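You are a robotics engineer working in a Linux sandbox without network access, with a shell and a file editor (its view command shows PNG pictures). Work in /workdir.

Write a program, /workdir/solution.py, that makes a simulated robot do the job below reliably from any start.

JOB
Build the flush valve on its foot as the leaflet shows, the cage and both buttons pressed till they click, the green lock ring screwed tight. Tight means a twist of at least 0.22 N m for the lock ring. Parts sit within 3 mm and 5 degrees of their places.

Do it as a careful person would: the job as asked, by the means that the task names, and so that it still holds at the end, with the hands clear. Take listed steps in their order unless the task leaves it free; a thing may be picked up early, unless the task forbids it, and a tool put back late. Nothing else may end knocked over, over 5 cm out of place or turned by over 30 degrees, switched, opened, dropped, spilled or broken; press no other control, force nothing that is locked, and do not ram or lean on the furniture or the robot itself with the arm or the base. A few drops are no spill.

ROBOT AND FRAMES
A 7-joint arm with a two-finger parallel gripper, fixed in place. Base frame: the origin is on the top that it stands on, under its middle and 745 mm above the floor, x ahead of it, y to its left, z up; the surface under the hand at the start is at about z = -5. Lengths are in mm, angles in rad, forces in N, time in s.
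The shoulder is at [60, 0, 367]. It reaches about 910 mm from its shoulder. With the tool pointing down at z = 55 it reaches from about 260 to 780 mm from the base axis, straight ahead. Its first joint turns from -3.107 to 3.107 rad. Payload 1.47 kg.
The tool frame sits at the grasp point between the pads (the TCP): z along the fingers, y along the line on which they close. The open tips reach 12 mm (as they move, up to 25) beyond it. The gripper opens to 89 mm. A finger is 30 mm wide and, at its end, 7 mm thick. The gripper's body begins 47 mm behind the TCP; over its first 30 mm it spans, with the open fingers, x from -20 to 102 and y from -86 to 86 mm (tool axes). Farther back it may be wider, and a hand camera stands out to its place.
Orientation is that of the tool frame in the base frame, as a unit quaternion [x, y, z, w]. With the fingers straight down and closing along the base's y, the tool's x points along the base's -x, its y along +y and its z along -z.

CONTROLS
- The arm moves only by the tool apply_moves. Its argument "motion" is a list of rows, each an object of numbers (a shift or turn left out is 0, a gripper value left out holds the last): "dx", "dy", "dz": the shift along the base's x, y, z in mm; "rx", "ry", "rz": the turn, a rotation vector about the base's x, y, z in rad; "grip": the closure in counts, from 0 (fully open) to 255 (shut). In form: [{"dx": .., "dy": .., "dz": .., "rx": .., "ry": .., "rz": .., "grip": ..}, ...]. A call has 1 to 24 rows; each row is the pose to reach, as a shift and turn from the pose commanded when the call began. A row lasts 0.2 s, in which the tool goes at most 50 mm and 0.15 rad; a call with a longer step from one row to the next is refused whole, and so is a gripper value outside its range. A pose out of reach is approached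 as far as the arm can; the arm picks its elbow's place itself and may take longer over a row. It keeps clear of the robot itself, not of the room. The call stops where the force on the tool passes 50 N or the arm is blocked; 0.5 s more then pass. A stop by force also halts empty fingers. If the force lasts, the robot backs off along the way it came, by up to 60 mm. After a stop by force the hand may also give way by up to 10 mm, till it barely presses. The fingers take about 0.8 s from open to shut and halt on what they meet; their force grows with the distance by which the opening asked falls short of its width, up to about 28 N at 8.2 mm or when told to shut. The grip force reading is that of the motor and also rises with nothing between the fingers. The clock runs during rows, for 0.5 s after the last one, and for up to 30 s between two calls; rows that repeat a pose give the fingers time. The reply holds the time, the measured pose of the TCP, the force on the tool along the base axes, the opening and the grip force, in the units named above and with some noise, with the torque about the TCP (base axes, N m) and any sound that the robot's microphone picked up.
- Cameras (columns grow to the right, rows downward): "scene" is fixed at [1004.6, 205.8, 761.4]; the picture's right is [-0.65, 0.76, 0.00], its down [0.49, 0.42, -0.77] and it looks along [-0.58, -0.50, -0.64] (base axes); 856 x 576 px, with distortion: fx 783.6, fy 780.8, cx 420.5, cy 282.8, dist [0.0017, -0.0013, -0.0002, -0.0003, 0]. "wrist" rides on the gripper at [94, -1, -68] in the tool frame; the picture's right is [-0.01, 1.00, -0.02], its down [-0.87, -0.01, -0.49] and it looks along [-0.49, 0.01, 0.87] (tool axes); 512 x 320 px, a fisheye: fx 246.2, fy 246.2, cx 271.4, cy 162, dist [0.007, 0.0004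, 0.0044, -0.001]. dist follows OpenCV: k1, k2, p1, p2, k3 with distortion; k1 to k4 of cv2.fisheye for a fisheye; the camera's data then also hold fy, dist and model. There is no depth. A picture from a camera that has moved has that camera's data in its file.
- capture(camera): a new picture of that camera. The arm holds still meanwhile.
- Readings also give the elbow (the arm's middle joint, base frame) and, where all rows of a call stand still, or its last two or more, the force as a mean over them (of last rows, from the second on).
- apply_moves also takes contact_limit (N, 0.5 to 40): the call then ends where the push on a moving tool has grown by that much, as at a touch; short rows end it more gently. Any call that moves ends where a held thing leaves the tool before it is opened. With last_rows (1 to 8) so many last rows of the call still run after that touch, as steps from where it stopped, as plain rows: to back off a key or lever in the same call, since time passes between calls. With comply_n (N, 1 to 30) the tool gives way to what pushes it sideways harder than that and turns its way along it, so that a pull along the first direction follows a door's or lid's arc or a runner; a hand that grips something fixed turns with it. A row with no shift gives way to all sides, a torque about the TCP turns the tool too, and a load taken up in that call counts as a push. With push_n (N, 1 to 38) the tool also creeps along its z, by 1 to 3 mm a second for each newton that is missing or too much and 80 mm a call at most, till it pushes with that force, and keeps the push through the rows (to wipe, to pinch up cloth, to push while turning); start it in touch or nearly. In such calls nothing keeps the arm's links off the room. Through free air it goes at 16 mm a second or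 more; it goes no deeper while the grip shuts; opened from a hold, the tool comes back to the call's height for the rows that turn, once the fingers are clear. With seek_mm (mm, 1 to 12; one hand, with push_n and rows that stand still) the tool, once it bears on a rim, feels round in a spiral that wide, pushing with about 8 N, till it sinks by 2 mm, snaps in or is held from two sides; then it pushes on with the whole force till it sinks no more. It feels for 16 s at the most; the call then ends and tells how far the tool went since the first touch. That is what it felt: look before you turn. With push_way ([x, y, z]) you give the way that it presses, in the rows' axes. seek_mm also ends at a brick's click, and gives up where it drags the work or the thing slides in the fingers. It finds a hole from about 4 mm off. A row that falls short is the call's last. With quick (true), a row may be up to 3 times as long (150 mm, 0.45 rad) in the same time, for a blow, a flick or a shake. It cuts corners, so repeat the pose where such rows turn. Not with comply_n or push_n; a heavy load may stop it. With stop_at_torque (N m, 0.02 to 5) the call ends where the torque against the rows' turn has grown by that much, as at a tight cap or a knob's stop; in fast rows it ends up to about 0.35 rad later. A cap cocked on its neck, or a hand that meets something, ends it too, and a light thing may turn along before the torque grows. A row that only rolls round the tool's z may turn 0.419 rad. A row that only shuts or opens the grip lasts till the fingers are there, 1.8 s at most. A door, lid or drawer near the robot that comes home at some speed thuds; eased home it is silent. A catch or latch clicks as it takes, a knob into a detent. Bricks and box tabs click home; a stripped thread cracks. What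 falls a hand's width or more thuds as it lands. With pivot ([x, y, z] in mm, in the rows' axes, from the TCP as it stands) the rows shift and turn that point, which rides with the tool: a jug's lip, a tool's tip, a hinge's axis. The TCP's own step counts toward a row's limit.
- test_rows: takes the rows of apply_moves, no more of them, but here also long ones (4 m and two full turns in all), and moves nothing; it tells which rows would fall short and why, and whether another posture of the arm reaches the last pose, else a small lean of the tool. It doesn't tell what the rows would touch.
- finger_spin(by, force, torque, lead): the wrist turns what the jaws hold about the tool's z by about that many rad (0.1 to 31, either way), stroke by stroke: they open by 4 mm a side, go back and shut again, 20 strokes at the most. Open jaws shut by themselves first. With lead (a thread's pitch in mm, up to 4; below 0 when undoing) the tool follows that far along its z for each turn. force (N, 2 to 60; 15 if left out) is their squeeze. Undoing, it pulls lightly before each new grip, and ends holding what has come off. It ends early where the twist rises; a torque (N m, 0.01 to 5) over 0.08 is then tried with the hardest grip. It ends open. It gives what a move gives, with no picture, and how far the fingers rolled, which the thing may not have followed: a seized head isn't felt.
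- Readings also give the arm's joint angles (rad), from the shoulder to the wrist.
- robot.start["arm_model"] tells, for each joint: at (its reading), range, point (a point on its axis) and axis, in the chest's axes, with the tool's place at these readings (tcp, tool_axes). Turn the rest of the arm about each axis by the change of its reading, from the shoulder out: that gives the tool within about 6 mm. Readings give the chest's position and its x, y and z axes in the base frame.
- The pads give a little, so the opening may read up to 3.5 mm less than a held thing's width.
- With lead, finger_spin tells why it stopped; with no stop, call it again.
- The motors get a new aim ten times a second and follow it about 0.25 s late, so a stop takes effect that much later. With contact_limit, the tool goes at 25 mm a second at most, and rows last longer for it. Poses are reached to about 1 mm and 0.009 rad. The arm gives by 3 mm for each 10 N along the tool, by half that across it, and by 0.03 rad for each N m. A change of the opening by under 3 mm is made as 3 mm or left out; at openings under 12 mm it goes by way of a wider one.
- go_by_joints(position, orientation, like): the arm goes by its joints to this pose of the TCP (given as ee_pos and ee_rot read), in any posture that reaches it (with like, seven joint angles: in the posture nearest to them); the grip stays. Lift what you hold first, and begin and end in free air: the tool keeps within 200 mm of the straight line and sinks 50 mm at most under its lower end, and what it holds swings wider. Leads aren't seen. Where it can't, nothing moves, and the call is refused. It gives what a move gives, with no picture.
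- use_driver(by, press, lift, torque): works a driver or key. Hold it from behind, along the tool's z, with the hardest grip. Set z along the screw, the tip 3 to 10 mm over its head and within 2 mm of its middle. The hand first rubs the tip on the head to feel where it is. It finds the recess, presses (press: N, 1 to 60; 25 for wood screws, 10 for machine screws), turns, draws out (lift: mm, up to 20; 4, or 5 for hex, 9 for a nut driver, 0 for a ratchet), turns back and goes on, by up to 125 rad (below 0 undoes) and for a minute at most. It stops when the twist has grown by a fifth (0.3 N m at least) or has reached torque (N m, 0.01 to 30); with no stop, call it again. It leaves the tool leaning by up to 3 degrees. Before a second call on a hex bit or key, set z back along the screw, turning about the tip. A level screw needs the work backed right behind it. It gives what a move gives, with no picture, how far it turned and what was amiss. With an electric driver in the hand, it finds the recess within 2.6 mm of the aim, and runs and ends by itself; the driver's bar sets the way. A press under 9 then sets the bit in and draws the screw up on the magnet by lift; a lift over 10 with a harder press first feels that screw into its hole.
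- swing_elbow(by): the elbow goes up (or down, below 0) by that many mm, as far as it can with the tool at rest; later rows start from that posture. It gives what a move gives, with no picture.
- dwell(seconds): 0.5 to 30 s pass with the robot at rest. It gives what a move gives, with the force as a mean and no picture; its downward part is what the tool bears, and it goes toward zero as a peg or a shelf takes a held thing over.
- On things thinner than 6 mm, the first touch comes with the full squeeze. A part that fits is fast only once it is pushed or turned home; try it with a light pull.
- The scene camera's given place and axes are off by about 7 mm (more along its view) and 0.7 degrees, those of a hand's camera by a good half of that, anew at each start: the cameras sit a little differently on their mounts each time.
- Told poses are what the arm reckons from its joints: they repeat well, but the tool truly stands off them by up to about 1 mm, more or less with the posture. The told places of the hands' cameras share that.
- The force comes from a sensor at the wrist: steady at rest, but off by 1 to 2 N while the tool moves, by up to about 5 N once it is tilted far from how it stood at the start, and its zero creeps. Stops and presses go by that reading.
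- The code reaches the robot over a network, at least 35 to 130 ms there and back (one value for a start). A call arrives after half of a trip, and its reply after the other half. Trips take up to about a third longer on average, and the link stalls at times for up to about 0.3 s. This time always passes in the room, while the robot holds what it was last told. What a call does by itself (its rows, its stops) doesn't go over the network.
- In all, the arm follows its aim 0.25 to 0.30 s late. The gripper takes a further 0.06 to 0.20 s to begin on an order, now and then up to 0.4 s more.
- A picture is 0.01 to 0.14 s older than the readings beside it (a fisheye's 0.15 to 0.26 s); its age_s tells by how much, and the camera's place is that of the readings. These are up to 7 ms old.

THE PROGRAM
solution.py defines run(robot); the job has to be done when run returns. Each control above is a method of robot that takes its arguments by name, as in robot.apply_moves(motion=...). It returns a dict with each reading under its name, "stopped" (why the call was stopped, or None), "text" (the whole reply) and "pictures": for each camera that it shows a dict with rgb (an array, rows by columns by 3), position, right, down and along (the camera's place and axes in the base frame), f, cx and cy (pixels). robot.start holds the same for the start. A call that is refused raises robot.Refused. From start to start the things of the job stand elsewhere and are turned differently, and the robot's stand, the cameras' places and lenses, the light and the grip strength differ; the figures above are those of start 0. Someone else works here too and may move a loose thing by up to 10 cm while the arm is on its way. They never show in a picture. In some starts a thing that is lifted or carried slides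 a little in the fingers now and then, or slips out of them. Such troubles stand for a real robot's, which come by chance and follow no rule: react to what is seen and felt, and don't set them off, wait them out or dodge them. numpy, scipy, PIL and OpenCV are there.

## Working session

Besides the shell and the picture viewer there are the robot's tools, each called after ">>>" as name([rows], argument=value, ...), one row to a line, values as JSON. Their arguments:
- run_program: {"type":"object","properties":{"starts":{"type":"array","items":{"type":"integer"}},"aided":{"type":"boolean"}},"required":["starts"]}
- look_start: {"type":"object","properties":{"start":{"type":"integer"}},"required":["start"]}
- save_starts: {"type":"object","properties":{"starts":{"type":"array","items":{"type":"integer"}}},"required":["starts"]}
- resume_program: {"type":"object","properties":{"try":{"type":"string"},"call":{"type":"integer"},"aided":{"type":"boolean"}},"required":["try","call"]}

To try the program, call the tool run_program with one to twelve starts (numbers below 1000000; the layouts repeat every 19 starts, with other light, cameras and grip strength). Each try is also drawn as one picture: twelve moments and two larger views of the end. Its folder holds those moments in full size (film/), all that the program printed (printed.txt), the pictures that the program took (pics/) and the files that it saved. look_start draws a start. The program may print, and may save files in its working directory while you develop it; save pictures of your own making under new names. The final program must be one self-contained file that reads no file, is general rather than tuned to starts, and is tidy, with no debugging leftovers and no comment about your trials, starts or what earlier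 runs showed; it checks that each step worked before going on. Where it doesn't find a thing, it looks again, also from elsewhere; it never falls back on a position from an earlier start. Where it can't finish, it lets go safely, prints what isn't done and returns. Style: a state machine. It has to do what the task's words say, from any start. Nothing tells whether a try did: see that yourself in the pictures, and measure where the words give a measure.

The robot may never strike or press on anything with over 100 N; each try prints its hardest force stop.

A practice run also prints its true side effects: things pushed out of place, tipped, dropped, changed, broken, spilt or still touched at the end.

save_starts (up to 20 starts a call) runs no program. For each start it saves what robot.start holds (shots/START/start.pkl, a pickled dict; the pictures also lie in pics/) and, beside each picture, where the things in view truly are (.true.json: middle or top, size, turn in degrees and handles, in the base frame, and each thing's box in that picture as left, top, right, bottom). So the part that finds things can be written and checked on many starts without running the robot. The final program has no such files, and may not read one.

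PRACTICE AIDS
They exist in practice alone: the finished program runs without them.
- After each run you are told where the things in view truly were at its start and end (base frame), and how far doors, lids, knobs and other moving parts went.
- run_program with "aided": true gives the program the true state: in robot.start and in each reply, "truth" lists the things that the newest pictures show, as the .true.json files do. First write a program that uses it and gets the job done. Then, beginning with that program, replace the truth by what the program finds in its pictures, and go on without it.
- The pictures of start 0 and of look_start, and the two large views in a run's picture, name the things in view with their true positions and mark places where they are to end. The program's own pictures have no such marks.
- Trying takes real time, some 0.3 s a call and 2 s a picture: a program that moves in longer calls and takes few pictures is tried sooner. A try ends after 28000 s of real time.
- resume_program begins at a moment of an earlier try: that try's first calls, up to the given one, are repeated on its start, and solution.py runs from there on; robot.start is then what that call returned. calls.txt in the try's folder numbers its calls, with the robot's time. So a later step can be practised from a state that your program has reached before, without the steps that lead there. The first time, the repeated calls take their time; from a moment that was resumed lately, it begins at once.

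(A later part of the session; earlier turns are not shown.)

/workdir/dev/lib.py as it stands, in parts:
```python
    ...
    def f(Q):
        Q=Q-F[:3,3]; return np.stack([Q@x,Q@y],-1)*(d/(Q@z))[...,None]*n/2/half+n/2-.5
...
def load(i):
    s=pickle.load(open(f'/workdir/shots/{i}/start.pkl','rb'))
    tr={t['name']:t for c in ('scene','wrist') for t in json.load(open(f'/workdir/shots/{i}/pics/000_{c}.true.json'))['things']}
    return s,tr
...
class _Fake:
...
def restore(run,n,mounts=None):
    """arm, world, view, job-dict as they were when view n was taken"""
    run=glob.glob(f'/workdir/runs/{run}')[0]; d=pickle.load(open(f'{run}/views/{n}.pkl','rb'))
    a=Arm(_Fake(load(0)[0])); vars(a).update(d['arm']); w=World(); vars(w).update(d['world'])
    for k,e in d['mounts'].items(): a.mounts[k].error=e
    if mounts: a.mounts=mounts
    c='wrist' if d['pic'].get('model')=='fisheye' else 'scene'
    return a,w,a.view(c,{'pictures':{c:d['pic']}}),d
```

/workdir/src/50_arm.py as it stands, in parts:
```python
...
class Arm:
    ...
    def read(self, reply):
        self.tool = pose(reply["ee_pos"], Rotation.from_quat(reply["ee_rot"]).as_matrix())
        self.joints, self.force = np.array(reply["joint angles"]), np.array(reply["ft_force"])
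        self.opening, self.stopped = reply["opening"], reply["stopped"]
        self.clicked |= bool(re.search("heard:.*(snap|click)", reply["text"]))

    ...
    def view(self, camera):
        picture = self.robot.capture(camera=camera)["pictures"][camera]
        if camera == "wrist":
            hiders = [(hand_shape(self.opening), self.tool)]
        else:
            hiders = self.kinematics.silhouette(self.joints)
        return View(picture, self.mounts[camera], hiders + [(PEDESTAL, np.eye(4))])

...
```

```bash
cd /workdir && python3 - <<'E'
p='/workdir/dev/lib.py'; s=open(p).read()
s=s.replace("return a,w,a.view(c,{'pictures':{c:d['pic']}}),d","a.robot.capture=lambda camera:{'pictures':{c:d['pic']}}\n    return a,w,a.view(c),d")
s+='''
def views(run): return sorted(int(f.split('/')[-1][:-4]) for f in glob.glob(f'/workdir/runs/{run}/views/*'))
def job_at(run,n):
    """a Job as it was at snapshot n"""
    d=pickle.load(open(f'/workdir/runs/{run}/snap/{n}.pkl','rb')); j=Job(_Fake(load(0)[0])); vars(j).update(d['job']); vars(j.world).update(d['world']); vars(j.arm).update(d['arm']); j.planner.failures=d['failures']
    if j.grasp: j.grasp=Grasp(*j.grasp)
    for k,e in d['mounts'].items(): j.arm.mounts[k].error=e
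    for m in views(run)[::-1]:
        if m<=n:
            v=restore(run,m,j.arm.mounts)[2]
            if not v.fisheye: j.world.overview=v; break
    return j
'''
open(p,'w').write(s)
E
awk '/== locate .*tube/{f=1} f{print; if(++n>34)exit}' runs/024_start3/log.txt | grep -v -E '^track' | cut -c1-170; grep -E '^track . overflow' runs/024_start3/log.txt | head -5; grep -h 'stops so far' runs/024_start6/log.txt | head -1 | cut -c1-300; awk '/== pick .*full/{f=1} f{print}' runs/024_start8/log.txt | grep -E 'TOUCH|^grasp' | awk '/^grasp/{g=$0;next}{print g; print}' | cut -c1-150 | head -12
```

```text
== locate ['overflow tube'] call 44 cpu 31
   view 45 scene
== approach ['overflow tube'] call 45 cpu 32
grasp overflow tube mount 28 cost 0.21 0.44 z [ 0.  0. -1.] x [ 0.97 -0.26  0.  ]
way 0 spare 14.73 q [-1.41  0.31 -0.    2.15 -0.    0.68 -1.15]
   # 46 apply {'n': 8} 108.00 [138.8, -485.5, 165.9] F [0.0, 0.0, 0.0] o 27.80 
   # 47 apply {'n': 1, 'grip': 129} 109.20 [138.9, -485.5, 165.7] F [0.1, 0.0, 0.0] o 43.70 mean force: [0.02, -0.05, -0.04]
   view 48 wrist
on seat overflow tube 0.00 0.00 [0. 0. 0.] 0.00
TROUBLE approach ['overflow tube'] the overflow tube is no longer there
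== recover ['overflow tube'] call 48 cpu 33
   # 49 dwell {'seconds': 1.5} 112.60 [138.9, -485.5, 165.8] F [0.0, -0.1, -0.1] o 43.70 mean force: [0.02, -0.05, -0.07]
   # 50 apply {'n': 1, 'grip': 101} 113.60 [138.9, -485.5, 165.7] F [0.0, 0.0, 0.0] o 53.60 mean force: [0.04, -0.06, -0.07]
   # 51 apply {'n': 7} 115.60 [138.9, -485.1, 236.3] F [0.0, 0.2, 0.0] o 53.60 
   view 52 wrist
on seat overflow tube 0.00 0.00 [0. 0. 0.] 0.00
== locate ['overflow tube'] call 52 cpu 34
   view 53 scene
track w overflow tube share 0.93 score 0.28 at [ 135.64 -485.44   45.55] moved 2.85
track s overflow tube share 1.00 score 0.89 at [ 138.97 -485.37   45.55] moved 0.02
track w overflow tube share 1.00 score 0.33 at [ 136.74 -487.42   45.55] moved 3.04
   # 41 apply {'push_n': 35, 'seek_mm': 4, 'n': 3} 105.70 [320.1, -256.8, 95.6] F [-0.2, 1.2, 1.9] o 15.10 mean force: [-1.86, 0.0, 8.26] / the tool went since the first touch: [4.7, 4.2, -0.1] / stops so far: 1, the hardest at 50 N / stopped in row 3: the force on the tool passed its limit at 50 N 

   # 253 apply {'contact_limit': 6, 'n': 6} 557.60 [510.4, -318.0, 26.8] F [-1.1, -1.8, 0.9] o 42.00 stopped in row 6: TOUCH
grasp full flush button mount 21.80 cost 24.41 29.96 z [-0.24  0.41 -0.88] x [-0.44  0.76  0.48]
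   # 266 apply {'contact_limit': 6, 'n': 6} 581.80 [510.6, -317.8, 26.9] F [-1.4, -1.7, 1.2] o 41.20 stopped in row 6: TOUCH
grasp full flush button fetch 63 cost 29.35 31.04 z [ 0.51  0.29 -0.81] x [0.7  0.4  0.59]
   # 278 apply {'contact_limit': 6, 'n': 6} 602.20 [496.0, -293.5, 26.3] F [-0.3, -0.5, 1.8] o 84.00 stopped in row 6: TOUCH
grasp full flush button fetch 8 cost 30.61 30.98 z [-0.29  0.51 -0.81] x [ 0.41 -0.7  -0.59]
   # 291 apply {'contact_limit': 6, 'n': 6} 624.90 [499.0, -296.7, 27.4] F [-1.1, -2.1, 0.9] o 24.30 stopped in row 6: TOUCH
grasp full flush button fetch 8 cost 31.00 32.40 z [ 0.48 -0.48 -0.73] x [ 0.52 -0.52  0.68]
   # 303 apply {'contact_limit': 6, 'n': 16} 644.60 [491.0, -285.9, 39.1] F [-0.9, 0.4, 0.5] o 30.40 stopped in row 16: TOUCH
grasp full flush button fetch 21.80 cost 32.41 32.70 z [ 0.06 -0.11 -0.99] x [ 0.5  -0.86  0.12]
   # 315 apply {'contact_limit': 6, 'n': 6} 664.30 [510.0, -314.4, 36.6] F [-1.0, 0.4, 0.9] o 40.50 stopped in row 4: TOUCH
```

```bash
cd /workdir && wc -l src/*.py && ls
```

```text
   91 src/10_geometry.py
  112 src/20_shapes.py
   87 src/25_parts.py
  116 src/27_body.py
  179 src/30_view.py
  171 src/35_fit.py
  262 src/40_world.py
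  106 src/50_arm.py
  206 src/60_plan.py
  369 src/70_job.py
 1699 total
dev
lg
pics
py
rs
runs
shots
sm
solution.py
src
start0
v
```

```bash
cd /workdir && cat src/10_geometry.py src/20_shapes.py src/25_parts.py src/27_body.py
```

```text
import functools
import itertools
import re
from collections import Counter, namedtuple

import cv2
import numpy as np
from numpy.linalg import inv, norm
from scipy.optimize import least_squares
from scipy.spatial.transform import Rotation

# ---------------------------------------------------------------- geometry

UP = np.array([0.0, 0.0, 1.0])


def unit(v):
    v = np.asarray(v, float)
    return v / (norm(v, axis=-1, keepdims=True) + 1e-12)


def rot(vector):
    return cv2.Rodrigues(np.asarray(vector, float))[0]


def rotvec(matrix):
    return Rotation.from_matrix(matrix).as_rotvec()


def pose(position=(0, 0, 0), axes=None):
    frame = np.eye(4)
    frame[:3, 3] = position
    if axes is not None:
        frame[:3, :3] = axes
    return frame


def apply(frame, points):
    return np.asarray(points, float) @ frame[:3, :3].T + frame[:3, 3]


def shifted(frame, shift):
    return pose(shift) @ frame


def twist(step):
    """The frame made by a shift (first three numbers) and a turn (last three)."""
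    return pose(step[:3], rot(step[3:]))


def spin(angle):
    return pose(axes=rot(UP * angle))


def level(angle):
    return np.array([np.cos(angle), np.sin(angle), 0.0])


def heading(vector):
    return np.arctan2(vector[1], vector[0])


def wrap(angle):
    return (angle + np.pi) % (2 * np.pi) - np.pi


def circle(count):
    return np.arange(count) * 2 * np.pi / count


def between(a, b, share):
    """The frame that share of the way from a to b."""
    turn = rotvec(b[:3, :3] @ a[:3, :3].T)
    return pose(a[:3, 3] + share * (b[:3, 3] - a[:3, 3]), rot(share * turn) @ a[:3, :3])


def apart(a, b):
    """Distance and angle between two frames."""
    return norm(a[:3, 3] - b[:3, 3]), norm(rotvec(b[:3, :3] @ a[:3, :3].T))


def turn_onto(a, b):
    """The least rotation that takes direction a to direction b."""
    axis = np.cross(a, b)
    return rot(unit(axis) * np.arctan2(norm(axis), np.dot(a, b)))


def ramp(value, low, high):
    return np.clip((value - low) / (high - low), 0, 1)


# ------------------------------------------------------------------ shapes

def stations(low, high, gap=2.5):
    count = max(1, int((high - low) / gap + 0.13))
    return low + (np.arange(count) + 0.5) * (high - low) / count


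class Round:
    """A cylinder or tube along z."""

    def __init__(self, colour, radius, z0, z1, bore=0.0, at=(0, 0)):
        self.colour, self.radius, self.z0, self.z1, self.bore = colour, radius, z0, z1, bore
        self.at = np.array([*at, 0.0])

    def hit(self, eye, rays, shrink):
        """How far each ray runs before it meets the solid."""
        eye = eye - self.at
        a = rays[:, 0] ** 2 + rays[:, 1] ** 2 + 1e-12
        middle = -(rays[:, :2] @ eye[:2]) / a
        miss = eye[:2] @ eye[:2] - a * middle ** 2
        outer = np.sqrt(np.maximum((self.radius - shrink) ** 2 - miss, 0) / a)
        t0 = (self.z0 + shrink - eye[2]) / (rays[:, 2] + 1e-12)
        t1 = (self.z1 - shrink - eye[2]) / (rays[:, 2] + 1e-12)
        near = np.maximum(np.minimum(t0, t1), middle - outer)
        far = np.minimum(np.maximum(t0, t1), middle + outer)
        if self.bore:
            inner = np.sqrt(np.maximum((self.bore + shrink) ** 2 - miss, 0) / a)
            near = np.where(abs(near - middle) < inner, middle + inner, near)
        return np.where((near < far) & (far > 0), near, np.inf)

    def edges(self, eye):
        """Points on the rims and on the outline seen from eye, with their tangents."""
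        for radius in filter(None, (self.radius, self.bore)):
            angle = circle(int(12 + 2 * radius + 0.37))
            out = np.c_[np.cos(angle), np.sin(angle), 0 * angle]
            for z in (self.z0, self.z1):
                yield self.at + radius * out + z * UP, np.c_[-out[:, 1], out[:, 0], 0 * angle]
        toward = (eye - self.at)[:2]
        spread = np.arccos(min(1.0, self.radius / (norm(toward) + 1e-9)))
        z = stations(self.z0, self.z1)[:, None]
        for side in (-spread, spread):
            yield self.at + self.radius * level(heading(toward) + side) + z * UP, 0 * z + UP

    def distance(self, points):
        r = np.hypot(points[..., 0] - self.at[0], points[..., 1] - self.at[1]) - self.radius
        z = np.maximum(self.z0 - points[..., 2], points[..., 2] - self.z1)
        return np.hypot(np.maximum(r, 0), np.maximum(z, 0)) + np.minimum(np.maximum(r, z), 0)


class Block:
    """A box, given by its spans along the axes of a frame."""

    def __init__(self, colour, x, y, z, frame=None):
        self.colour = colour
        self.low, self.high = np.array([x, y, z], float).T
        self.frame = np.eye(4) if frame is None else frame
        self.back = inv(self.frame)

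    def hit(self, eye, rays, shrink):
        eye, rays = apply(self.back, eye), rays @ self.frame[:3, :3] + 1e-12
        t0, t1 = (self.low + shrink - eye) / rays, (self.high - shrink - eye) / rays
        near, far = np.minimum(t0, t1).max(1), np.maximum(t0, t1).min(1)
        return np.where((near < far) & (far > 0), near, np.inf)

    def edges(self, eye):
        for axis in range(3):
            length = self.high[axis] - self.low[axis]
            run = stations(self.low[axis], self.high[axis], max(2.5, length / 40))
            others = [i for i in range(3) if i != axis]
            corners = list(itertools.product(*zip(self.low[others], self.high[others])))
            points = np.zeros((4 * len(run), 3))
            points[:, axis] = np.tile(run, 4)
            points[:, others] = np.repeat(corners, len(run), 0)
            yield apply(self.frame, points), 0 * points + self.frame[:3, axis]

    def distance(self, points):
        points = apply(self.back, points)
        out = np.maximum(self.low - points, points - self.high)
        return norm(np.maximum(out, 0), axis=-1) + np.minimum(out.max(-1), 0)


class Shape:
    """A rigid thing made of coloured solids."""

    def __init__(self, *solids):
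        self.solids = solids
        points = self.edges(np.array([1e3, 0, 0]))[0]
        self.low, self.high = points.min(0), points.max(0)
        self.middle = (self.low + self.high) / 2
        self.span = norm(points - self.middle, axis=1).max()

    def edges(self, eye):
        points, tangents = zip(*(edge for solid in self.solids for edge in solid.edges(eye)))
        return np.concatenate(points), np.concatenate(tangents)

    def hits(self, frame, eye, rays, shrink=0.0):
        """Ray lengths to each solid (rows), with the shape placed at frame."""
        eye, rays = (eye - frame[:3, 3]) @ frame[:3, :3], rays @ frame[:3, :3]
        return np.array([solid.hit(eye, rays, shrink) for solid in self.solids])

    def outline(self, frame, eye):
        """Edge points and tangents (own frame), and how plainly each shows from eye."""
        points, tangents = self.edges(apply(inv(frame), eye))
        sight = apply(frame, points) - eye
        behind = self.hits(frame, eye, unit(sight), 0.1).min(0) - norm(sight, axis=1)
        return points, tangents, (behind > 0) * np.where(behind > 2.5, 1.0, 0.55)

    def distance(self, frame, points):
        points = (points - frame[:3, 3]) @ frame[:3, :3]
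        return np.min([solid.distance(points) for solid in self.solids], axis=0)


# A part's origin is in its underside; z is its axis and x points to its notch, rib or sockets.
SOCKETS = {"full flush button": (44.0, -11.5), "half flush button": (44.0, 11.5)}
NOTCH = Shape(Block("grey", (30, 38.2), (3.6, 6.5), (24, 34.2)),
              Block("grey", (30, 38.2), (-6.5, -3.6), (24, 34.2)))
PIN_TOP = 71.6
SHAPES = {
    "foot": Shape(
        Block("wood", (-58, 58), (-61.8, 61.8), (0, 18)), *NOTCH.solids,
        Round("grey", 38.7, 18, 24, 24), Round("grey", 24.3, 24, 32, 20.2),
        Round("black", 24, 18, 24), Round("grey", 5.1, 24, 70.7),
        *[Round("grey", 3.7, 17, 18.3, at=(x, y)) for x in (-49.5, 49.5) for y in (-53.4, 53.4)]),
    "valve seal": Shape(Round("red", 24, 0, 2.6, 5.5), Round("red", 8.7, 2.6, 15, 5.5)),
    "overflow tube": Shape(
        Round("white", 22, 0.5, 3, 9.3), Round("white", 14, 3, 104, 9.3),
        Round("white", 18, 26, 28.5)),
    "float": Shape(Round("blue", 24, 1, 27, 14.7)),
    "valve cage": Shape(
        Round("grey", 28.8, 0, 11.7, 25.7), Round("grey", 29, 37.9, 79.3, 26),
        Round("grey", 28.5, 76, 79, 16), Round("grey", 18.5, 79.3, 108, 14.9),
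        Block("yellow", (28, 35.4), (-2.5, 2.5), (0, 89)),
        *[Block("grey", (26, 28), (-7.3, 7.3), (11.7, 37.9), spin(a)) for a in circle(4)]),
    "button bracket": Shape(
        Round("black", 27, 0, 8, 19.7), Block("black", (23, 48), (-15, 15), (0, 7.9)),
        *[Round("black", 8.1, 0, 12.5, at=at) for at in SOCKETS.values()],
        Round("white", 8.2, 12.5, 20, 5.8, SOCKETS["full flush button"]),
        Round("green", 8.2, 12.5, 20, 5.8, SOCKETS["half flush button"])),
    "lock ring": Shape(Round("green", 24.5, 0.3, 23.5, 19.6)),
    "full flush button": Shape(Round("white", 4, 0.3, 52.2), Round("white", 10.9, 52.2, 63)),
    "half flush button": Shape(Round("green", 4, 0.3, 52.2), Round("green", 7.8, 52.2, 63.2)),
    "button stand": Shape(
        Block("wood", (-50, 50), (-24, 24), (0, 26)),
        *[Round("hole", 5, 25, 26.3, at=(x, 0)) for x in (-25, 25)]),
}
PAGE = pose(axes=rot([0, -np.pi / 6, 0]))
SHAPES["leaflet"] = Shape(Block("white", (-1.5, 0), (-210, 210), (0, 306), PAGE),
                          Block("white", (-193, -1), (-210, 210), (0, 1)))
# The coloured patches of the leaflet's drawings: colour, place across and up the page.
PRINT = [("red", -55, 261), ("red", -80, 202), ("blue", 107, 261), ("blue", 81, 215),
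         ("green", -55, 129), ("green", 81, 100), ("green", -81, 72)]
WALL = Shape(Block("grey", (-400, -215), (-900, 900), (0, 1200)))
PEDESTAL = Shape(
    Block("black", (-140, 141), (-131, 221), (74, 100)), Round("grey", 117, -10, 74),
    Round("white", 64, 100, 430, at=(60, 0)), Round("black", 40, 100, 1200, at=(-100, 170)))


def lying(height, rise, roll=0.0):
    """A part on its side, with its axis rising by that angle toward +x."""
    return pose(height * UP, rot([0, np.pi / 2 - rise, 0])) @ spin(roll)


# How a thing is looked for: its colour, the radius of a patch of it, and its ways to rest.
Look = namedtuple("Look", "colour size rests")
STANDING = np.eye(4)
LOOKS = {
    "foot": Look("grey", 36, [STANDING]),
    "valve seal": Look("red", 22, [STANDING]),
    "float": Look("blue", 24, [STANDING, lying(24, 0)]),
    "lock ring": Look("green", 26, [STANDING, lying(25, 0)]),
    "valve cage": Look("grey", 36, [lying(29, 0), STANDING]),
    "overflow tube": Look("white", 22, [STANDING, lying(22, -0.08)]),
    "button bracket": Look("black", 28, [STANDING]),
    "half flush button": Look("green", 14, [lying(4, 0.08)]),
    "full flush button": Look("white", 14, [lying(4, 0.135)]),
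    "button stand": Look("hole", 7, [STANDING]),
}
KEYED = ("foot", "valve cage", "button bracket", "button stand")
CLICKING = ("valve cage", *SOCKETS)

# Where a part goes, in the leaflet's order: the height of its underside when it is home, how far
# it slides down to get there, how near to home it has passed every rim, and the push to seat it.
Seat = namedtuple("Seat", "home travel slack push")
SEATS = {
    "valve seal": Seat(32, 40, 1.5, 35),
    "overflow tube": Seat(35.5, 37, 5, 12),
    "float": Seat(64.5, 76, 5, 10),
    "valve cage": Seat(24, 116, 4.5, 12),
    "button bracket": Seat(104, 36, 4.5, 10),
    "lock ring": Seat(113.5, 27, 9.5, 10),
    "half flush button": Seat(109, 15, 4, 10),
    "full flush button": Seat(109, 15, 4, 10),
}


def upright(frame):
    return frame[2, 2] > 0.8


# --------------------------------------------------------- the robot's body

WIDE = 88.9
EYE = np.array([94.0, 0.0, -68.0])
SHOULDER = np.array([60.0, 0.0, 367.0])


def tip_length(opening):
    """How far the finger tips stand beyond the TCP."""
    return float(np.interp(opening, [0, 19, 33, 47, 61, 75, WIDE],
                           [24.8, 25.6, 25.0, 23.5, 21.1, 17.6, 12.4]))


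def hand_shape(opening):
    half, tip = opening / 2, tip_length(opening)
    fingers = [Block("black", x, y, z, spin(side)) for side in (0, np.pi) for x, y, z in (
        ((-16, 16), (half, half + 7), (tip - 42, tip)),
        ((-10, 10), (half + 7, half + 15), (tip - 50, tip - 7)),
        ((-15, 15), (half / 2 + 4, half + 24), (-50, tip - 42)))]
    return Shape(*fingers)


@functools.lru_cache(None)
def hand_balls(opening):
    """Balls (x, y, z, radius in the tool frame) that stand for the fingers and for the rest."""
    half, tip = opening / 2, tip_length(opening)
    finger = [(x, half + 3.5, tip - z, 3.5) for x in (-12.5, -4, 4, 12.5) for z in (3.5, 13, 25, 38)]
    finger += [(x, half + 8, tip - z, 7) for x in (-3, 3) for z in (14, 28, 42)]
    finger += [(0, half + 16, tip - 56, 14), (0, half + 30, tip - 75, 18)]
    finger += [(0, y, -68, 21) for y in (10, 32)]
    rest = [(0, 22, -92, 38), (0, 14, -125, 44), (42, 10, -98, 28), (0, 0, -165, 46),
            (0, 0, -205, 48), (0, 0, -250, 55)]
    finger, rest = (np.r_[balls, np.multiply(balls, (1, -1, 1, 1))] for balls in (finger, rest))
    return finger, np.r_[rest * (-1, 1, 1, 1), [(94, 0, -82, 31), (62, 0, -108, 22)]]


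def rod(start, end, radius):
    frame = pose(start, turn_onto(UP, unit(end - start + 1e-3)))
    return Shape(Round("white", radius, -0.8 * radius, norm(end - start) + 0.8 * radius)), frame


class Kinematics:
    def __init__(self, start):
        model = start["arm_model"]
        chest = np.array(start["chest position"], float)
        self.rest = np.array(model["at"])
        self.low, self.high = np.array(model["range"]).T
        self.points, self.axes = chest + model["point"], unit(model["axis"])
        self.tool = pose(chest + model["tcp"], np.array(model["tool_axes"]).T)
        self.skew = [np.cross(np.eye(3), axis) for axis in self.axes]

    def forward(self, joints):
        """Tool frames, joint points and joint axes for rows of joint angles."""
        joints = np.atleast_2d(joints)
        frames = np.tile(np.eye(4), (len(joints), 1, 1))
        turn, shift, points, axes = frames[:, :3, :3], frames[:, :3, 3], [], []
        for j, skew in enumerate(self.skew):
            points.append(turn @ self.points[j] + shift)
            axes.append(turn @ self.axes[j])
            angle = (joints[:, j] - self.rest[j])[:, None, None]
            turn = turn @ (np.eye(3) + np.sin(angle) * skew + (1 - np.cos(angle)) * (skew @ skew))
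            shift = points[-1] - turn @ self.points[j]
        frames[:, :3, :3], frames[:, :3, 3] = turn, shift
        return frames @ self.tool, np.stack(points, 1), np.stack(axes, 1)

    def inverse(self, frames, seed=None):
        """Joint angles for these tool frames, and whether each is reached."""
        frames = np.reshape(frames, (-1, 4, 4))
        joints = np.zeros((len(frames), 7)) + ([0, 0.2, 0, 1.9, 0, 1.1, 0] if seed is None else seed)
        if seed is None:
            joints[:, 0] = heading((frames[:, :3, 3] - 200 * frames[:, :3, 2] - SHOULDER).T)
            local = self.forward(joints)[0][:, :3, :2].transpose(0, 2, 1) @ frames[:, :3, :2]
            joints[:, 6] = np.arctan2(local[:, 1, 0] - local[:, 0, 1], local[:, 0, 0] + local[:, 1, 1])
        ease = np.array([1, 1, 0.3, 1, 1, 1, 1])
        busy = np.ones(len(frames), bool)
        for _ in range(40):
            tools, points, axes = self.forward(joints[busy])
            miss = np.c_[(frames[busy, :3, 3] - tools[:, :3, 3]) / 300,
                         rotvec(frames[busy, :3, :3] @ tools[:, :3, :3].transpose(0, 2, 1))]
            slopes = np.dstack([np.cross(axes, tools[:, None, :3, 3] - points) / 300, axes])
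            slopes *= ease[:, None]
            damped = slopes.transpose(0, 2, 1) @ slopes + 1e-3 * np.eye(6)
            step = ease * (slopes @ np.linalg.solve(damped, miss[..., None]))[..., 0]
            joints[busy] += step / np.maximum(1, abs(step).max(1, keepdims=True) / 0.4)
            joints[:, 6] = wrap(joints[:, 6])
            joints[:, :6] = joints[:, :6].clip(self.low[:6], self.high[:6])
            busy[busy] = norm(miss, axis=1) > 5e-4
            if not busy.any():
                break
        return joints, ~busy

    @staticmethod
    def strain(joints):
        """How awkward each posture is: near a joint's end, folded up or stretched out."""
        return (8 * ramp(abs(joints[:, 6]), 2.3, 2.95) ** 3 + 50 * (abs(joints[:, 6]) > 2.92)
                + 3 * ramp(-joints[:, 3], -0.85, -0.45) ** 2 + 8 * ramp(joints[:, 3], 2.8, 3.15) ** 2
                + 3 * ramp(abs(joints[:, 4]), 0.9, 2.6) ** 2 + 3 * ramp(joints[:, 5], 2.0, 2.9) ** 2)

    def balls(self, joints):
        """Balls around the wrist, the forearm and the elbow, and those around the upper arm."""
        _, points, axes = self.forward(joints)
        fore = [points[:, 4] - back * axes[:, 4] for back in range(0, 360, 50)] + [points[:, 3]]
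        upper = [points[:, 1] + up * axes[:, 2] for up in range(0, 300, 50)]
        return np.stack(fore, 1), np.stack(upper, 1)

    def silhouette(self, joints):
        """Generous stand-ins for the arm, to blank it out of the scene picture."""
        (tool,), (p,), (a,) = self.forward(joints)
        hand = Shape(Block("white", (-62, 42), (-60, 60), (-160, -40)),
                     Block("black", (-24, 24), (-95, 95), (-90, 32)),
                     Block("black", (30, 120), (-22, 22), (-130, -55)))
        return [rod(p[1], p[2], 85), rod(p[1] - 45 * a[1], p[1] + 60 * a[1], 75),
                rod(p[3] - 60 * a[3], p[3] + 60 * a[3], 70), rod(p[4] - 300 * a[4], p[4], 70),
                rod(p[5], p[6] - 105 * a[6], 65), rod(p[6] - 105 * a[6], p[6], 52), (hand, tool)]
```

```bash
cd /workdir && cat src/30_view.py src/35_fit.py
```

```text
# ------------------------------------------------------------------ vision

def camera_frame(picture):
    u, _, v = np.linalg.svd(np.c_[picture["right"], picture["down"], picture["along"]])
    return pose(picture["position"], u @ v)


class Mount:
    """How far a camera truly sits from its told place."""

    PLAY = np.array([5, 5, 10, 0.01, 0.01, 0.01])

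    def __init__(self):
        self.error = np.zeros(6)


class View:
    """One picture with its camera; hiders are the robot's own (shape, frame) pairs."""

    def __init__(self, picture, mount, hiders=()):
        self.rgb = np.asarray(picture["rgb"], np.float32)
        self.told, self.mount, self.hiders = camera_frame(picture), mount, list(hiders)
        self.focal = np.array([picture["f"], picture.get("fy", picture["f"])])
        self.centre = np.array([picture["cx"], picture["cy"]])
        self.fisheye = picture.get("model") == "fisheye"
        self.dist = np.array(picture.get("dist", np.zeros(5)), float)
        self.size = np.array(self.rgb.shape[1::-1])
        self.masks = {}
        opponent = np.array([[0.3, 0.5, 0.2], [1.0, -1.0, 0.0], [0.5, 0.5, -1.0]], np.float32)
        self.tones = cv2.GaussianBlur(self.rgb, (0, 0), 0.6) @ opponent.T

    @property
    def frame(self):
        return self.told @ twist(self.mount.error)

    def doubt(self, frame):
        """How far off, in mm, a place may be that was measured in this picture."""
        return norm(frame[:3, 3] - self.frame[:3, 3]) / 150

    def project(self, points, frame=None):
        frame = self.frame if frame is None else frame
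        local = (np.asarray(points, float) - frame[:3, 3]) @ frame[:3, :3]
        x, y, z = np.moveaxis(local, -1, 0)
        k = self.dist
        if self.fisheye:
            r = np.hypot(x, y) + 1e-9
            angle = np.arctan2(r, z)
            gain = angle * np.polyval([*k[3::-1], 1], np.minimum(angle, 1.3) ** 2) / r
            u, v = x * gain, y * gain
        else:
            x, y = x / np.maximum(z, 1), y / np.maximum(z, 1)
            r2 = np.minimum(x * x + y * y, 2)
            gain = np.polyval([k[4], k[1], k[0], 1], r2)
            u = x * gain + 2 * k[2] * x * y + k[3] * (r2 + 2 * x * x)
            v = y * gain + 2 * k[3] * x * y + k[2] * (r2 + 2 * y * y)
        return np.stack([u, v], -1) * self.focal + self.centre

    def rays(self, pixels):
        flat = ((np.asarray(pixels, float) - self.centre) / self.focal).reshape(-1, 1, 2)
        undo = cv2.fisheye.undistortPoints if self.fisheye else cv2.undistortPoints
        flat = undo(flat, np.eye(3), self.dist)[:, 0]
        return unit(np.c_[flat, np.ones(len(flat))]) @ self.frame[:3, :3].T

    def on_level(self, pixels, z):
        """Where the rays of these pixels reach height z."""
        eye, rays = self.frame[:3, 3], self.rays(pixels)
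        return eye + rays * ((z - eye[2]) / np.minimum(rays[:, 2], -1e-3))[:, None]

    def inside(self, pixels, margin=3):
        good = ((pixels > margin) & (pixels < self.size - 1 - margin)).all(-1)
        if self.fisheye:
            good &= norm((pixels - self.centre) / self.focal, axis=-1) < 1.0
        return good

    def shows(self, points, others=()):
        """Which points lie in the picture and are hidden by nothing that is known."""
        eye = self.frame[:3, 3]
        reach, rays = norm(points - eye, axis=1), unit(points - eye)
        good = self.inside(self.project(points))
        for shape, frame in (*others, *self.hiders):
            good[good] = shape.hits(frame, eye, rays[good], -0.5).min(0) > reach[good] - 2
        return good

    def outline(self, shape, frame, others=()):
        """Like Shape.outline, without what is hidden or outside the picture."""
        points, tangents, plain = shape.outline(frame, self.frame[:3, 3])
        plain[plain > 0] *= self.shows(apply(frame, points[plain > 0]), others)
        return points, tangents, plain

    def find_edges(self, points, tangents, reach):
        """For each model point: the likeliest picture edge across it, its normal and weight."""
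        pixels = self.project(points)
        along = unit(self.project(points + 0.2 * tangents) - pixels)
        normal = along[:, ::-1] * [1, -1]
        offsets = np.arange(-reach - 1, reach + 1.1, 0.5)
        grid = pixels[:, None] + offsets[:, None] * normal[:, None]
        profile = sum(cv2.remap(self.tones, (grid + s * along[:, None]).astype(np.float32), None,
                                cv2.INTER_CUBIC, borderMode=cv2.BORDER_REPLICATE)
                      for s in (-1.2, 0, 1.2)) / 3
        slope = norm(profile[:, 2:] - profile[:, :-2], axis=2)
        before, peak, after = slope[:, :-2], slope[:, 1:-1], slope[:, 2:]
        floor = 3.0 + 0.02 * profile[:, 2:-2, 0]
        merit = np.sqrt(ramp(peak / floor, 1, 7)) * (peak >= before) * (peak > after)
        best = np.arange(len(points)), (merit * np.exp(-(offsets[2:-2] / reach) ** 2)).argmax(1)
        bend = np.minimum(before[best] - 2 * peak[best] + after[best], -1e-6)
        offset = offsets[2:-2][best[1]] + np.clip((before[best] - after[best]) / bend, -1, 1) / 4
        return pixels + offset[:, None] * normal, normal, merit[best]

    def colours(self):
        """How much each pixel looks like each of the parts' colours, from 0 to 1."""
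        rgb = cv2.GaussianBlur(self.rgb, (0, 0), 0.8)
        light, logs = rgb.mean(2), np.log(rgb + 8)
        red, blue = logs[..., 0] - logs[..., 1], logs[..., 2] - logs[..., 1]
        tint, warmth = np.dstack([red, blue]), red - blue
        rows, columns = np.mgrid[2:self.size[1]:6, 2:self.size[0]:6].reshape(2, -1)
        spots = self.on_level(np.c_[columns, rows], 0)
        lit = light[rows, columns] > 70
        near = lit & (norm(spots - SHOULDER * [1, 1, 0], axis=1) < 900) & (spots[:, 0] > 0)
        tints, warmths = tint[rows, columns], warmth[rows, columns]
        near = near if near.sum() > 200 else np.ones_like(near)
        wood = near & (warmths >= np.percentile(warmths[near], 85) * 0.72 - 1e-3)
        table = np.median(tints[wood], 0)
        pale = lit & (warmths < 0.5 * (table[0] - table[1])) & (norm(tints, axis=1) < 0.18)
        white = np.median(tints[pale], 0) if pale.sum() > 150 else 0.12 * table
        paleness = (table - tint) @ (table - white) / max(norm(table - white) ** 2, 0.01)
        shade = light / np.median(light[rows, columns][wood])
        bare = (ramp(-abs(paleness), -0.85, -0.6) * (shade > 0.6)).astype(np.float32)
        sheen = cv2.blur(bare * paleness, (91, 91)) / (cv2.blur(bare, (91, 91)) + 0.05)
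        paleness = (paleness - sheen) / np.maximum(1 - sheen, 0.6)
        red, blue = red - white[0], blue - white[1]
        maps = {"red": ramp(red + np.minimum(blue, 0) / 3, 0.42, 0.62),
                "blue": ramp(blue - red, 0.2, 0.45) * ramp(blue, -0.05, 0.1),
                "green": ramp(-red, 0.06, 0.22) * ramp(-blue, -0.05, 0.1),
                "yellow": ramp(table[1] - white[1] - blue, 0.3, 0.6) * ramp(shade, 0.15, 0.3)}
        plain = 1 - np.maximum.reduce([maps[name] for name in ("red", "blue", "green")])
        neutral = ramp(paleness, 0.3, 0.65) * plain
        maps["yellow"] *= plain
        maps["black"] = plain * np.maximum(ramp(-shade, -0.5, -0.28),
                                           neutral * ramp(-shade, -0.8, -0.55))
        maps["grey"] = np.maximum(neutral, 0.5 * plain * ramp(-shade, -0.35, -0.2))
        maps["white"] = np.maximum(neutral * ramp(shade, 0.35, 0.7),
                                   ramp(paleness, 0.15, 0.4) * ramp(shade, 1.15, 1.3) * plain)
        rings = [cv2.circle(np.zeros((33, 33), np.uint8), (16, 16), r, 1) for r in (7, 11, 16)]
        around = np.max([cv2.erode(light, ring) for ring in rings], axis=0)
        maps["hole"] = ramp(1 - light / (around + 1), 0.15, 0.4) * ramp(around, 50, 80)
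        return {name: value.astype(np.float32) for name, value in maps.items()}

    def grain(self):
        """The edge direction at each pixel, as a doubled angle, scaled by the edge's strength."""
        dx = cv2.Sobel(self.tones, cv2.CV_32F, 1, 0) / 8
        dy = cv2.Sobel(self.tones, cv2.CV_32F, 0, 1) / 8
        field = np.dstack([(dx * dx - dy * dy).sum(2), (2 * dx * dy).sum(2)])
        field = cv2.GaussianBlur(field, (0, 0), 0.8)
        strength = np.sqrt(norm(field, axis=2)) / (2.5 + 0.015 * self.tones[..., 0])
        return (unit(field) * ramp(strength, 0.6, 2)[..., None]).astype(np.float32)

    def covered(self, others):
        """Which pixels show the robot or one of these known things."""
        eye, key = self.frame[:3, 3], self.frame.tobytes()
        if key not in self.masks:
            rows, columns = np.mgrid[0:self.size[1]:2, 0:self.size[0]:2]
            self.masks = {key: self.rays(np.dstack([columns, rows]) + 0.5).reshape(*rows.shape, 3)}
        rays = self.masks[key]
        total = np.zeros(rays.shape[:2], bool)
        for shape, frame in (*others, *self.hiders):
            key = shape, frame.tobytes()
            if key not in self.masks:
                toward = apply(frame, shape.middle) - eye
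                gap = toward @ toward - (shape.span + 4) ** 2
                mask = rays @ toward > (np.sqrt(gap) if gap > 0 else -np.inf)
                hits = shape.hits(frame, eye, rays[mask], -2.0)
                mask[mask] = np.isfinite(hits[[s.colour != "wood" for s in shape.solids]]).any(0)
                self.masks[key] = mask
            total |= self.masks[key]
        return cv2.resize(total.astype(np.float32), tuple(self.size))


class Fit:
    """A shape to be fitted to views; slack is how freely it may shift and turn in axes."""

    def __init__(self, shape, frame, views, slack, axes=None, others=()):
        self.shape, self.frame, self.views, self.others = shape, frame, views, others
        self.slack = np.array(slack, float) + 1e-5
        self.axes = np.eye(3) if axes is None else axes
        self.moved = np.zeros(6)
        self.support = self.seen = 0.0

    @property
    def pivot(self):
        return apply(self.frame, self.shape.middle * UP)

    def move(self, step):
        self.moved += step
        about = pose(self.pivot, self.axes)
        self.frame = about @ twist(step) @ inv(about) @ self.frame


def refine(fits, reaches=(5, 4, 3, 2, 2), mount=None):
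    """Pull the shapes' edges onto the pictures' edges; a given mount is corrected along."""
    slack = np.concatenate([Mount.PLAY] + [fit.slack for fit in fits])
    for reach in reaches:
        rows, gaps, weights = [], [], []
        for number, fit in enumerate(fits, 1):
            fit.seen = agreed = 0.0
            for view in fit.views:
                points, tangents, plain = view.outline(fit.shape, fit.frame, fit.others)
                shown = plain > 0
                if shown.sum() < 6:
                    continue
                points = apply(fit.frame, points[shown])
                edge, normal, merit = view.find_edges(
                    points, tangents[shown] @ fit.frame[:3, :3].T, reach)
                pixels = view.project(points + np.eye(4, 3, -1)[:, None] * 0.01)
                slope = ((pixels[1:] - pixels[0]) * normal).sum(2).T / 0.01
                row = np.zeros((len(points), len(slack)))
                row[:, 6 * number:6 * number + 6] = np.c_[
                    slope @ fit.axes, np.cross(points - fit.pivot, slope) @ fit.axes]
                if view.mount is mount:
                    eye, axes = view.frame[:3, 3], view.frame[:3, :3]
                    row[:, :6] = -np.c_[slope @ axes, np.cross(points - eye, slope) @ axes]
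                rows.append(row)
                gaps.append(((edge - pixels[0]) * normal).sum(1))
                weights.append((merit * plain[shown]) ** 2)
                fit.seen += (plain ** 2).sum()
                agreed += (plain[shown] ** 2 * merit * (abs(gaps[-1]) < 1.2)).sum()
            fit.support = agreed / max(fit.seen, 10)
        if not rows:
            return
        rows, gaps, weights = map(np.concatenate, (rows, gaps, weights))
        moved = np.concatenate([mount.error if mount else np.zeros(6)] + [f.moved for f in fits])
        step = np.zeros(len(slack))
        for scale in (1.0, 0.5, 0.3):
            trust = weights / (1 + ((gaps - rows @ step) / (scale * reach)) ** 2)
            step = np.linalg.solve(rows.T @ (rows * trust[:, None]) + np.diag(slack ** -2.0),
                                   rows.T @ (gaps * trust) - moved / slack ** 2)
        if mount:
            mount.error = mount.error + step[:6]
        for fit, part in zip(fits, step[6:].reshape(-1, 6)):
            fit.move(part)


def match(view, shape, frames, reach, others=()):
    """Slide the shape's colours and edges, in each of frames, over the picture by up to
    reach mm. Gives the best likeness (1 at most) and that frame, shifted on its level."""
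    eye, middle = view.frame[:3, 3], apply(frames[0], shape.middle)
    pixel = view.project(middle)
    if not view.inside(pixel, -15):
        return 0.0, frames[0]
    scale = view.focal[0] / max(norm(middle - eye), 2 * shape.span)
    stride = max(1.0, shape.span * scale / 24)
    half, slide = int(1.2 * shape.span * scale / stride) + 5, int(reach * scale / stride) + 1
    steps = np.arange(-half - slide, half + slide + 1) * stride
    grid = (np.dstack(np.meshgrid(steps, steps)) + pixel).astype(np.float32)
    rays = view.rays(grid[slide:-slide, slide:-slide])

    def cut(image):
        return cv2.remap(image, grid, None, cv2.INTER_LINEAR)

    def overlap(image, stencil):
        return cv2.matchTemplate(image, stencil.astype(np.float32), cv2.TM_CCORR)

    free = (1 - cut(view.covered(others))) * view.inside(grid, 0)
    names = sorted({solid.colour for solid in shape.solids} - {"wood"})
    labels = np.array([[*names, "wood"].index(solid.colour) for solid in shape.solids])
    maps = [cut(view.colours[name]) * free for name in names]
    grain = cut(cv2.GaussianBlur(view.grain, (0, 0), 0.7 * stride)) * (0.9 + 0.3 * stride)
    grain = (grain * (free / np.maximum(norm(grain, axis=2), 1))[..., None]).astype(np.float32)
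    best = 0.0, frames[0]
    for frame in frames:
        hits = shape.hits(frame, eye, rays)
        drawn = np.where(np.isfinite(hits.min(0)), labels[hits.argmin(0)], len(names))
        drawn = drawn.reshape(2 * half + 1, -1)
        body = (drawn < len(names)).astype(np.uint8)
        halo = cv2.dilate(body, np.ones((7, 7))) - cv2.dilate(body, np.ones((3, 3)))
        areas = np.array([overlap(free, drawn == i).clip(0.1) for i in range(len(names))])
        filled = np.array([overlap(image, drawn == i) for i, image in enumerate(maps)])
        fill = (filled * areas ** -0.4).sum(0) / (areas ** 0.6).sum(0)
        spill = overlap(maps[areas.sum((1, 2)).argmax()], halo) / (overlap(free, halo) + 1)

        points, tangents, plain = shape.outline(frame, eye)
        points, tangents, plain = points[plain > 0], tangents[plain > 0], plain[plain > 0]
        spots, ahead = view.project(apply(frame, [points, points + 0.2 * tangents]))
        angle = 2 * heading((ahead - spots).T)
        columns, rows = ((spots - pixel) / stride + half).round().clip(0, 2 * half).astype(int).T
        lines = np.zeros((*drawn.shape, 3))
        lines[rows, columns] = np.c_[-np.cos(angle), -np.sin(angle), 1 + 0 * angle] * plain[:, None]
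        edges = overlap(grain, lines[..., :2]) / (overlap(free, lines[..., 2]) + 3)

        likeness = np.sqrt(np.maximum(fill - 0.6 * spill, 0) * ramp(edges, 0, 0.85)
                           * ramp(areas.sum(0) / (body.sum() + 1), 0.05, 0.8))
        row, column = np.unravel_index(likeness.argmax(), likeness.shape)
        if likeness[row, column] > best[0]:
            spot = view.on_level(pixel + stride * (np.array([column, row]) - slide), middle[2])[0]
            best = float(likeness[row, column]), shifted(frame, spot - middle)
    return best


def find_in_hand(view, name, tool, expected, bias):
    """Fit a held part. It may have slid between the pads; bias favours that it has not."""
    shape, across = SHAPES[name], tool[:3, 1]

    def fitted(frame, slack, reaches):
        axis = frame[:3, 2]
        side = unit(np.cross(across, axis))
        fit = Fit(shape, frame, [view], [*slack, 0.1 * (name in KEYED)],
                  np.c_[side, np.cross(axis, side), axis])
        refine([fit], reaches)
        return fit

    def rolled(frame):
        if name != "valve cage":
            return []
        return [match(view, shape, [frame @ spin(angle) for angle in circle(24)], 4)[1]]

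    def merit(fit):
        return fit.support - 0.2 * norm(fit.frame[:3, 2] - expected[:3, 2])

    plain = fitted(expected, [1, 1, 0.05, 0, 0.001], (5, 4, 3, 2, 2))
    pads, found = pose(apply(tool, 16 * UP)), []
    for angle in np.arange(-6, 7) * 0.09:
        frame = pads @ pose(axes=rot(across * angle)) @ inv(pads) @ expected
        found.append(match(view, shape, [shifted(frame, -sag * UP) for sag in (0, 8)], 20))
    frames = [plain.frame] + [frame for _, frame in sorted(found, key=lambda item: -item[0])[:5]]
    frames += [other for frame in frames[:3] for other in rolled(frame)]
    slid = max((fitted(frame, [4, 2, 4, 0.005, 0.2], (9, 7, 5, 4, 3, 2, 2)) for frame in frames), key=merit)
    log("in hand", plain.support, plain.moved[[0, 1, 5]] * [1, 1, 57], "slid", merit(slid), np.array(apart(slid.frame, expected)) * [1, 57], "SLID" * int(merit(slid) > (1 + bias) * plain.support + 0.3 * bias))  #DBG
    if merit(slid) > (1 + bias) * plain.support + 0.3 * bias:
        return slid
    plain.move(np.r_[-plain.moved[:3].clip(-1.5, 1.5) / 2, 0, 0, 0])
    return plain


def blobs(view, colour, size, z, count, others=()):
    """Pixels of the plainest patches of a colour, of about that radius in mm at height z."""
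    steps = np.arange(-950, 950, size / 2.5)
    spots = np.dstack(np.meshgrid(steps[steps > -350], steps, z)) + SHOULDER * [1, 1, 0]
    pixels = view.project(spots).astype(np.float32)
    image = cv2.blur(view.colours[colour] * (1 - view.covered(others)), (3, 3))
    chart = cv2.remap(image, pixels, None, cv2.INTER_LINEAR, borderMode=cv2.BORDER_REPLICATE)
    chart = cv2.GaussianBlur(chart, (0, 0), 1.5)
    around = np.sort([np.roll(chart, (7 * level(angle)[:2]).round().astype(int), (0, 1))
                      for angle in circle(10)], axis=0)
    patch = chart - around[3:9].mean(0)
    peaks = (patch >= cv2.dilate(patch, np.ones((7, 7)))) & (patch > 0.1) & view.inside(pixels)
    peaks &= norm(spots - SHOULDER, axis=2) < 1000
    return pixels[peaks][np.argsort(-patch[peaks])[:count]]
```

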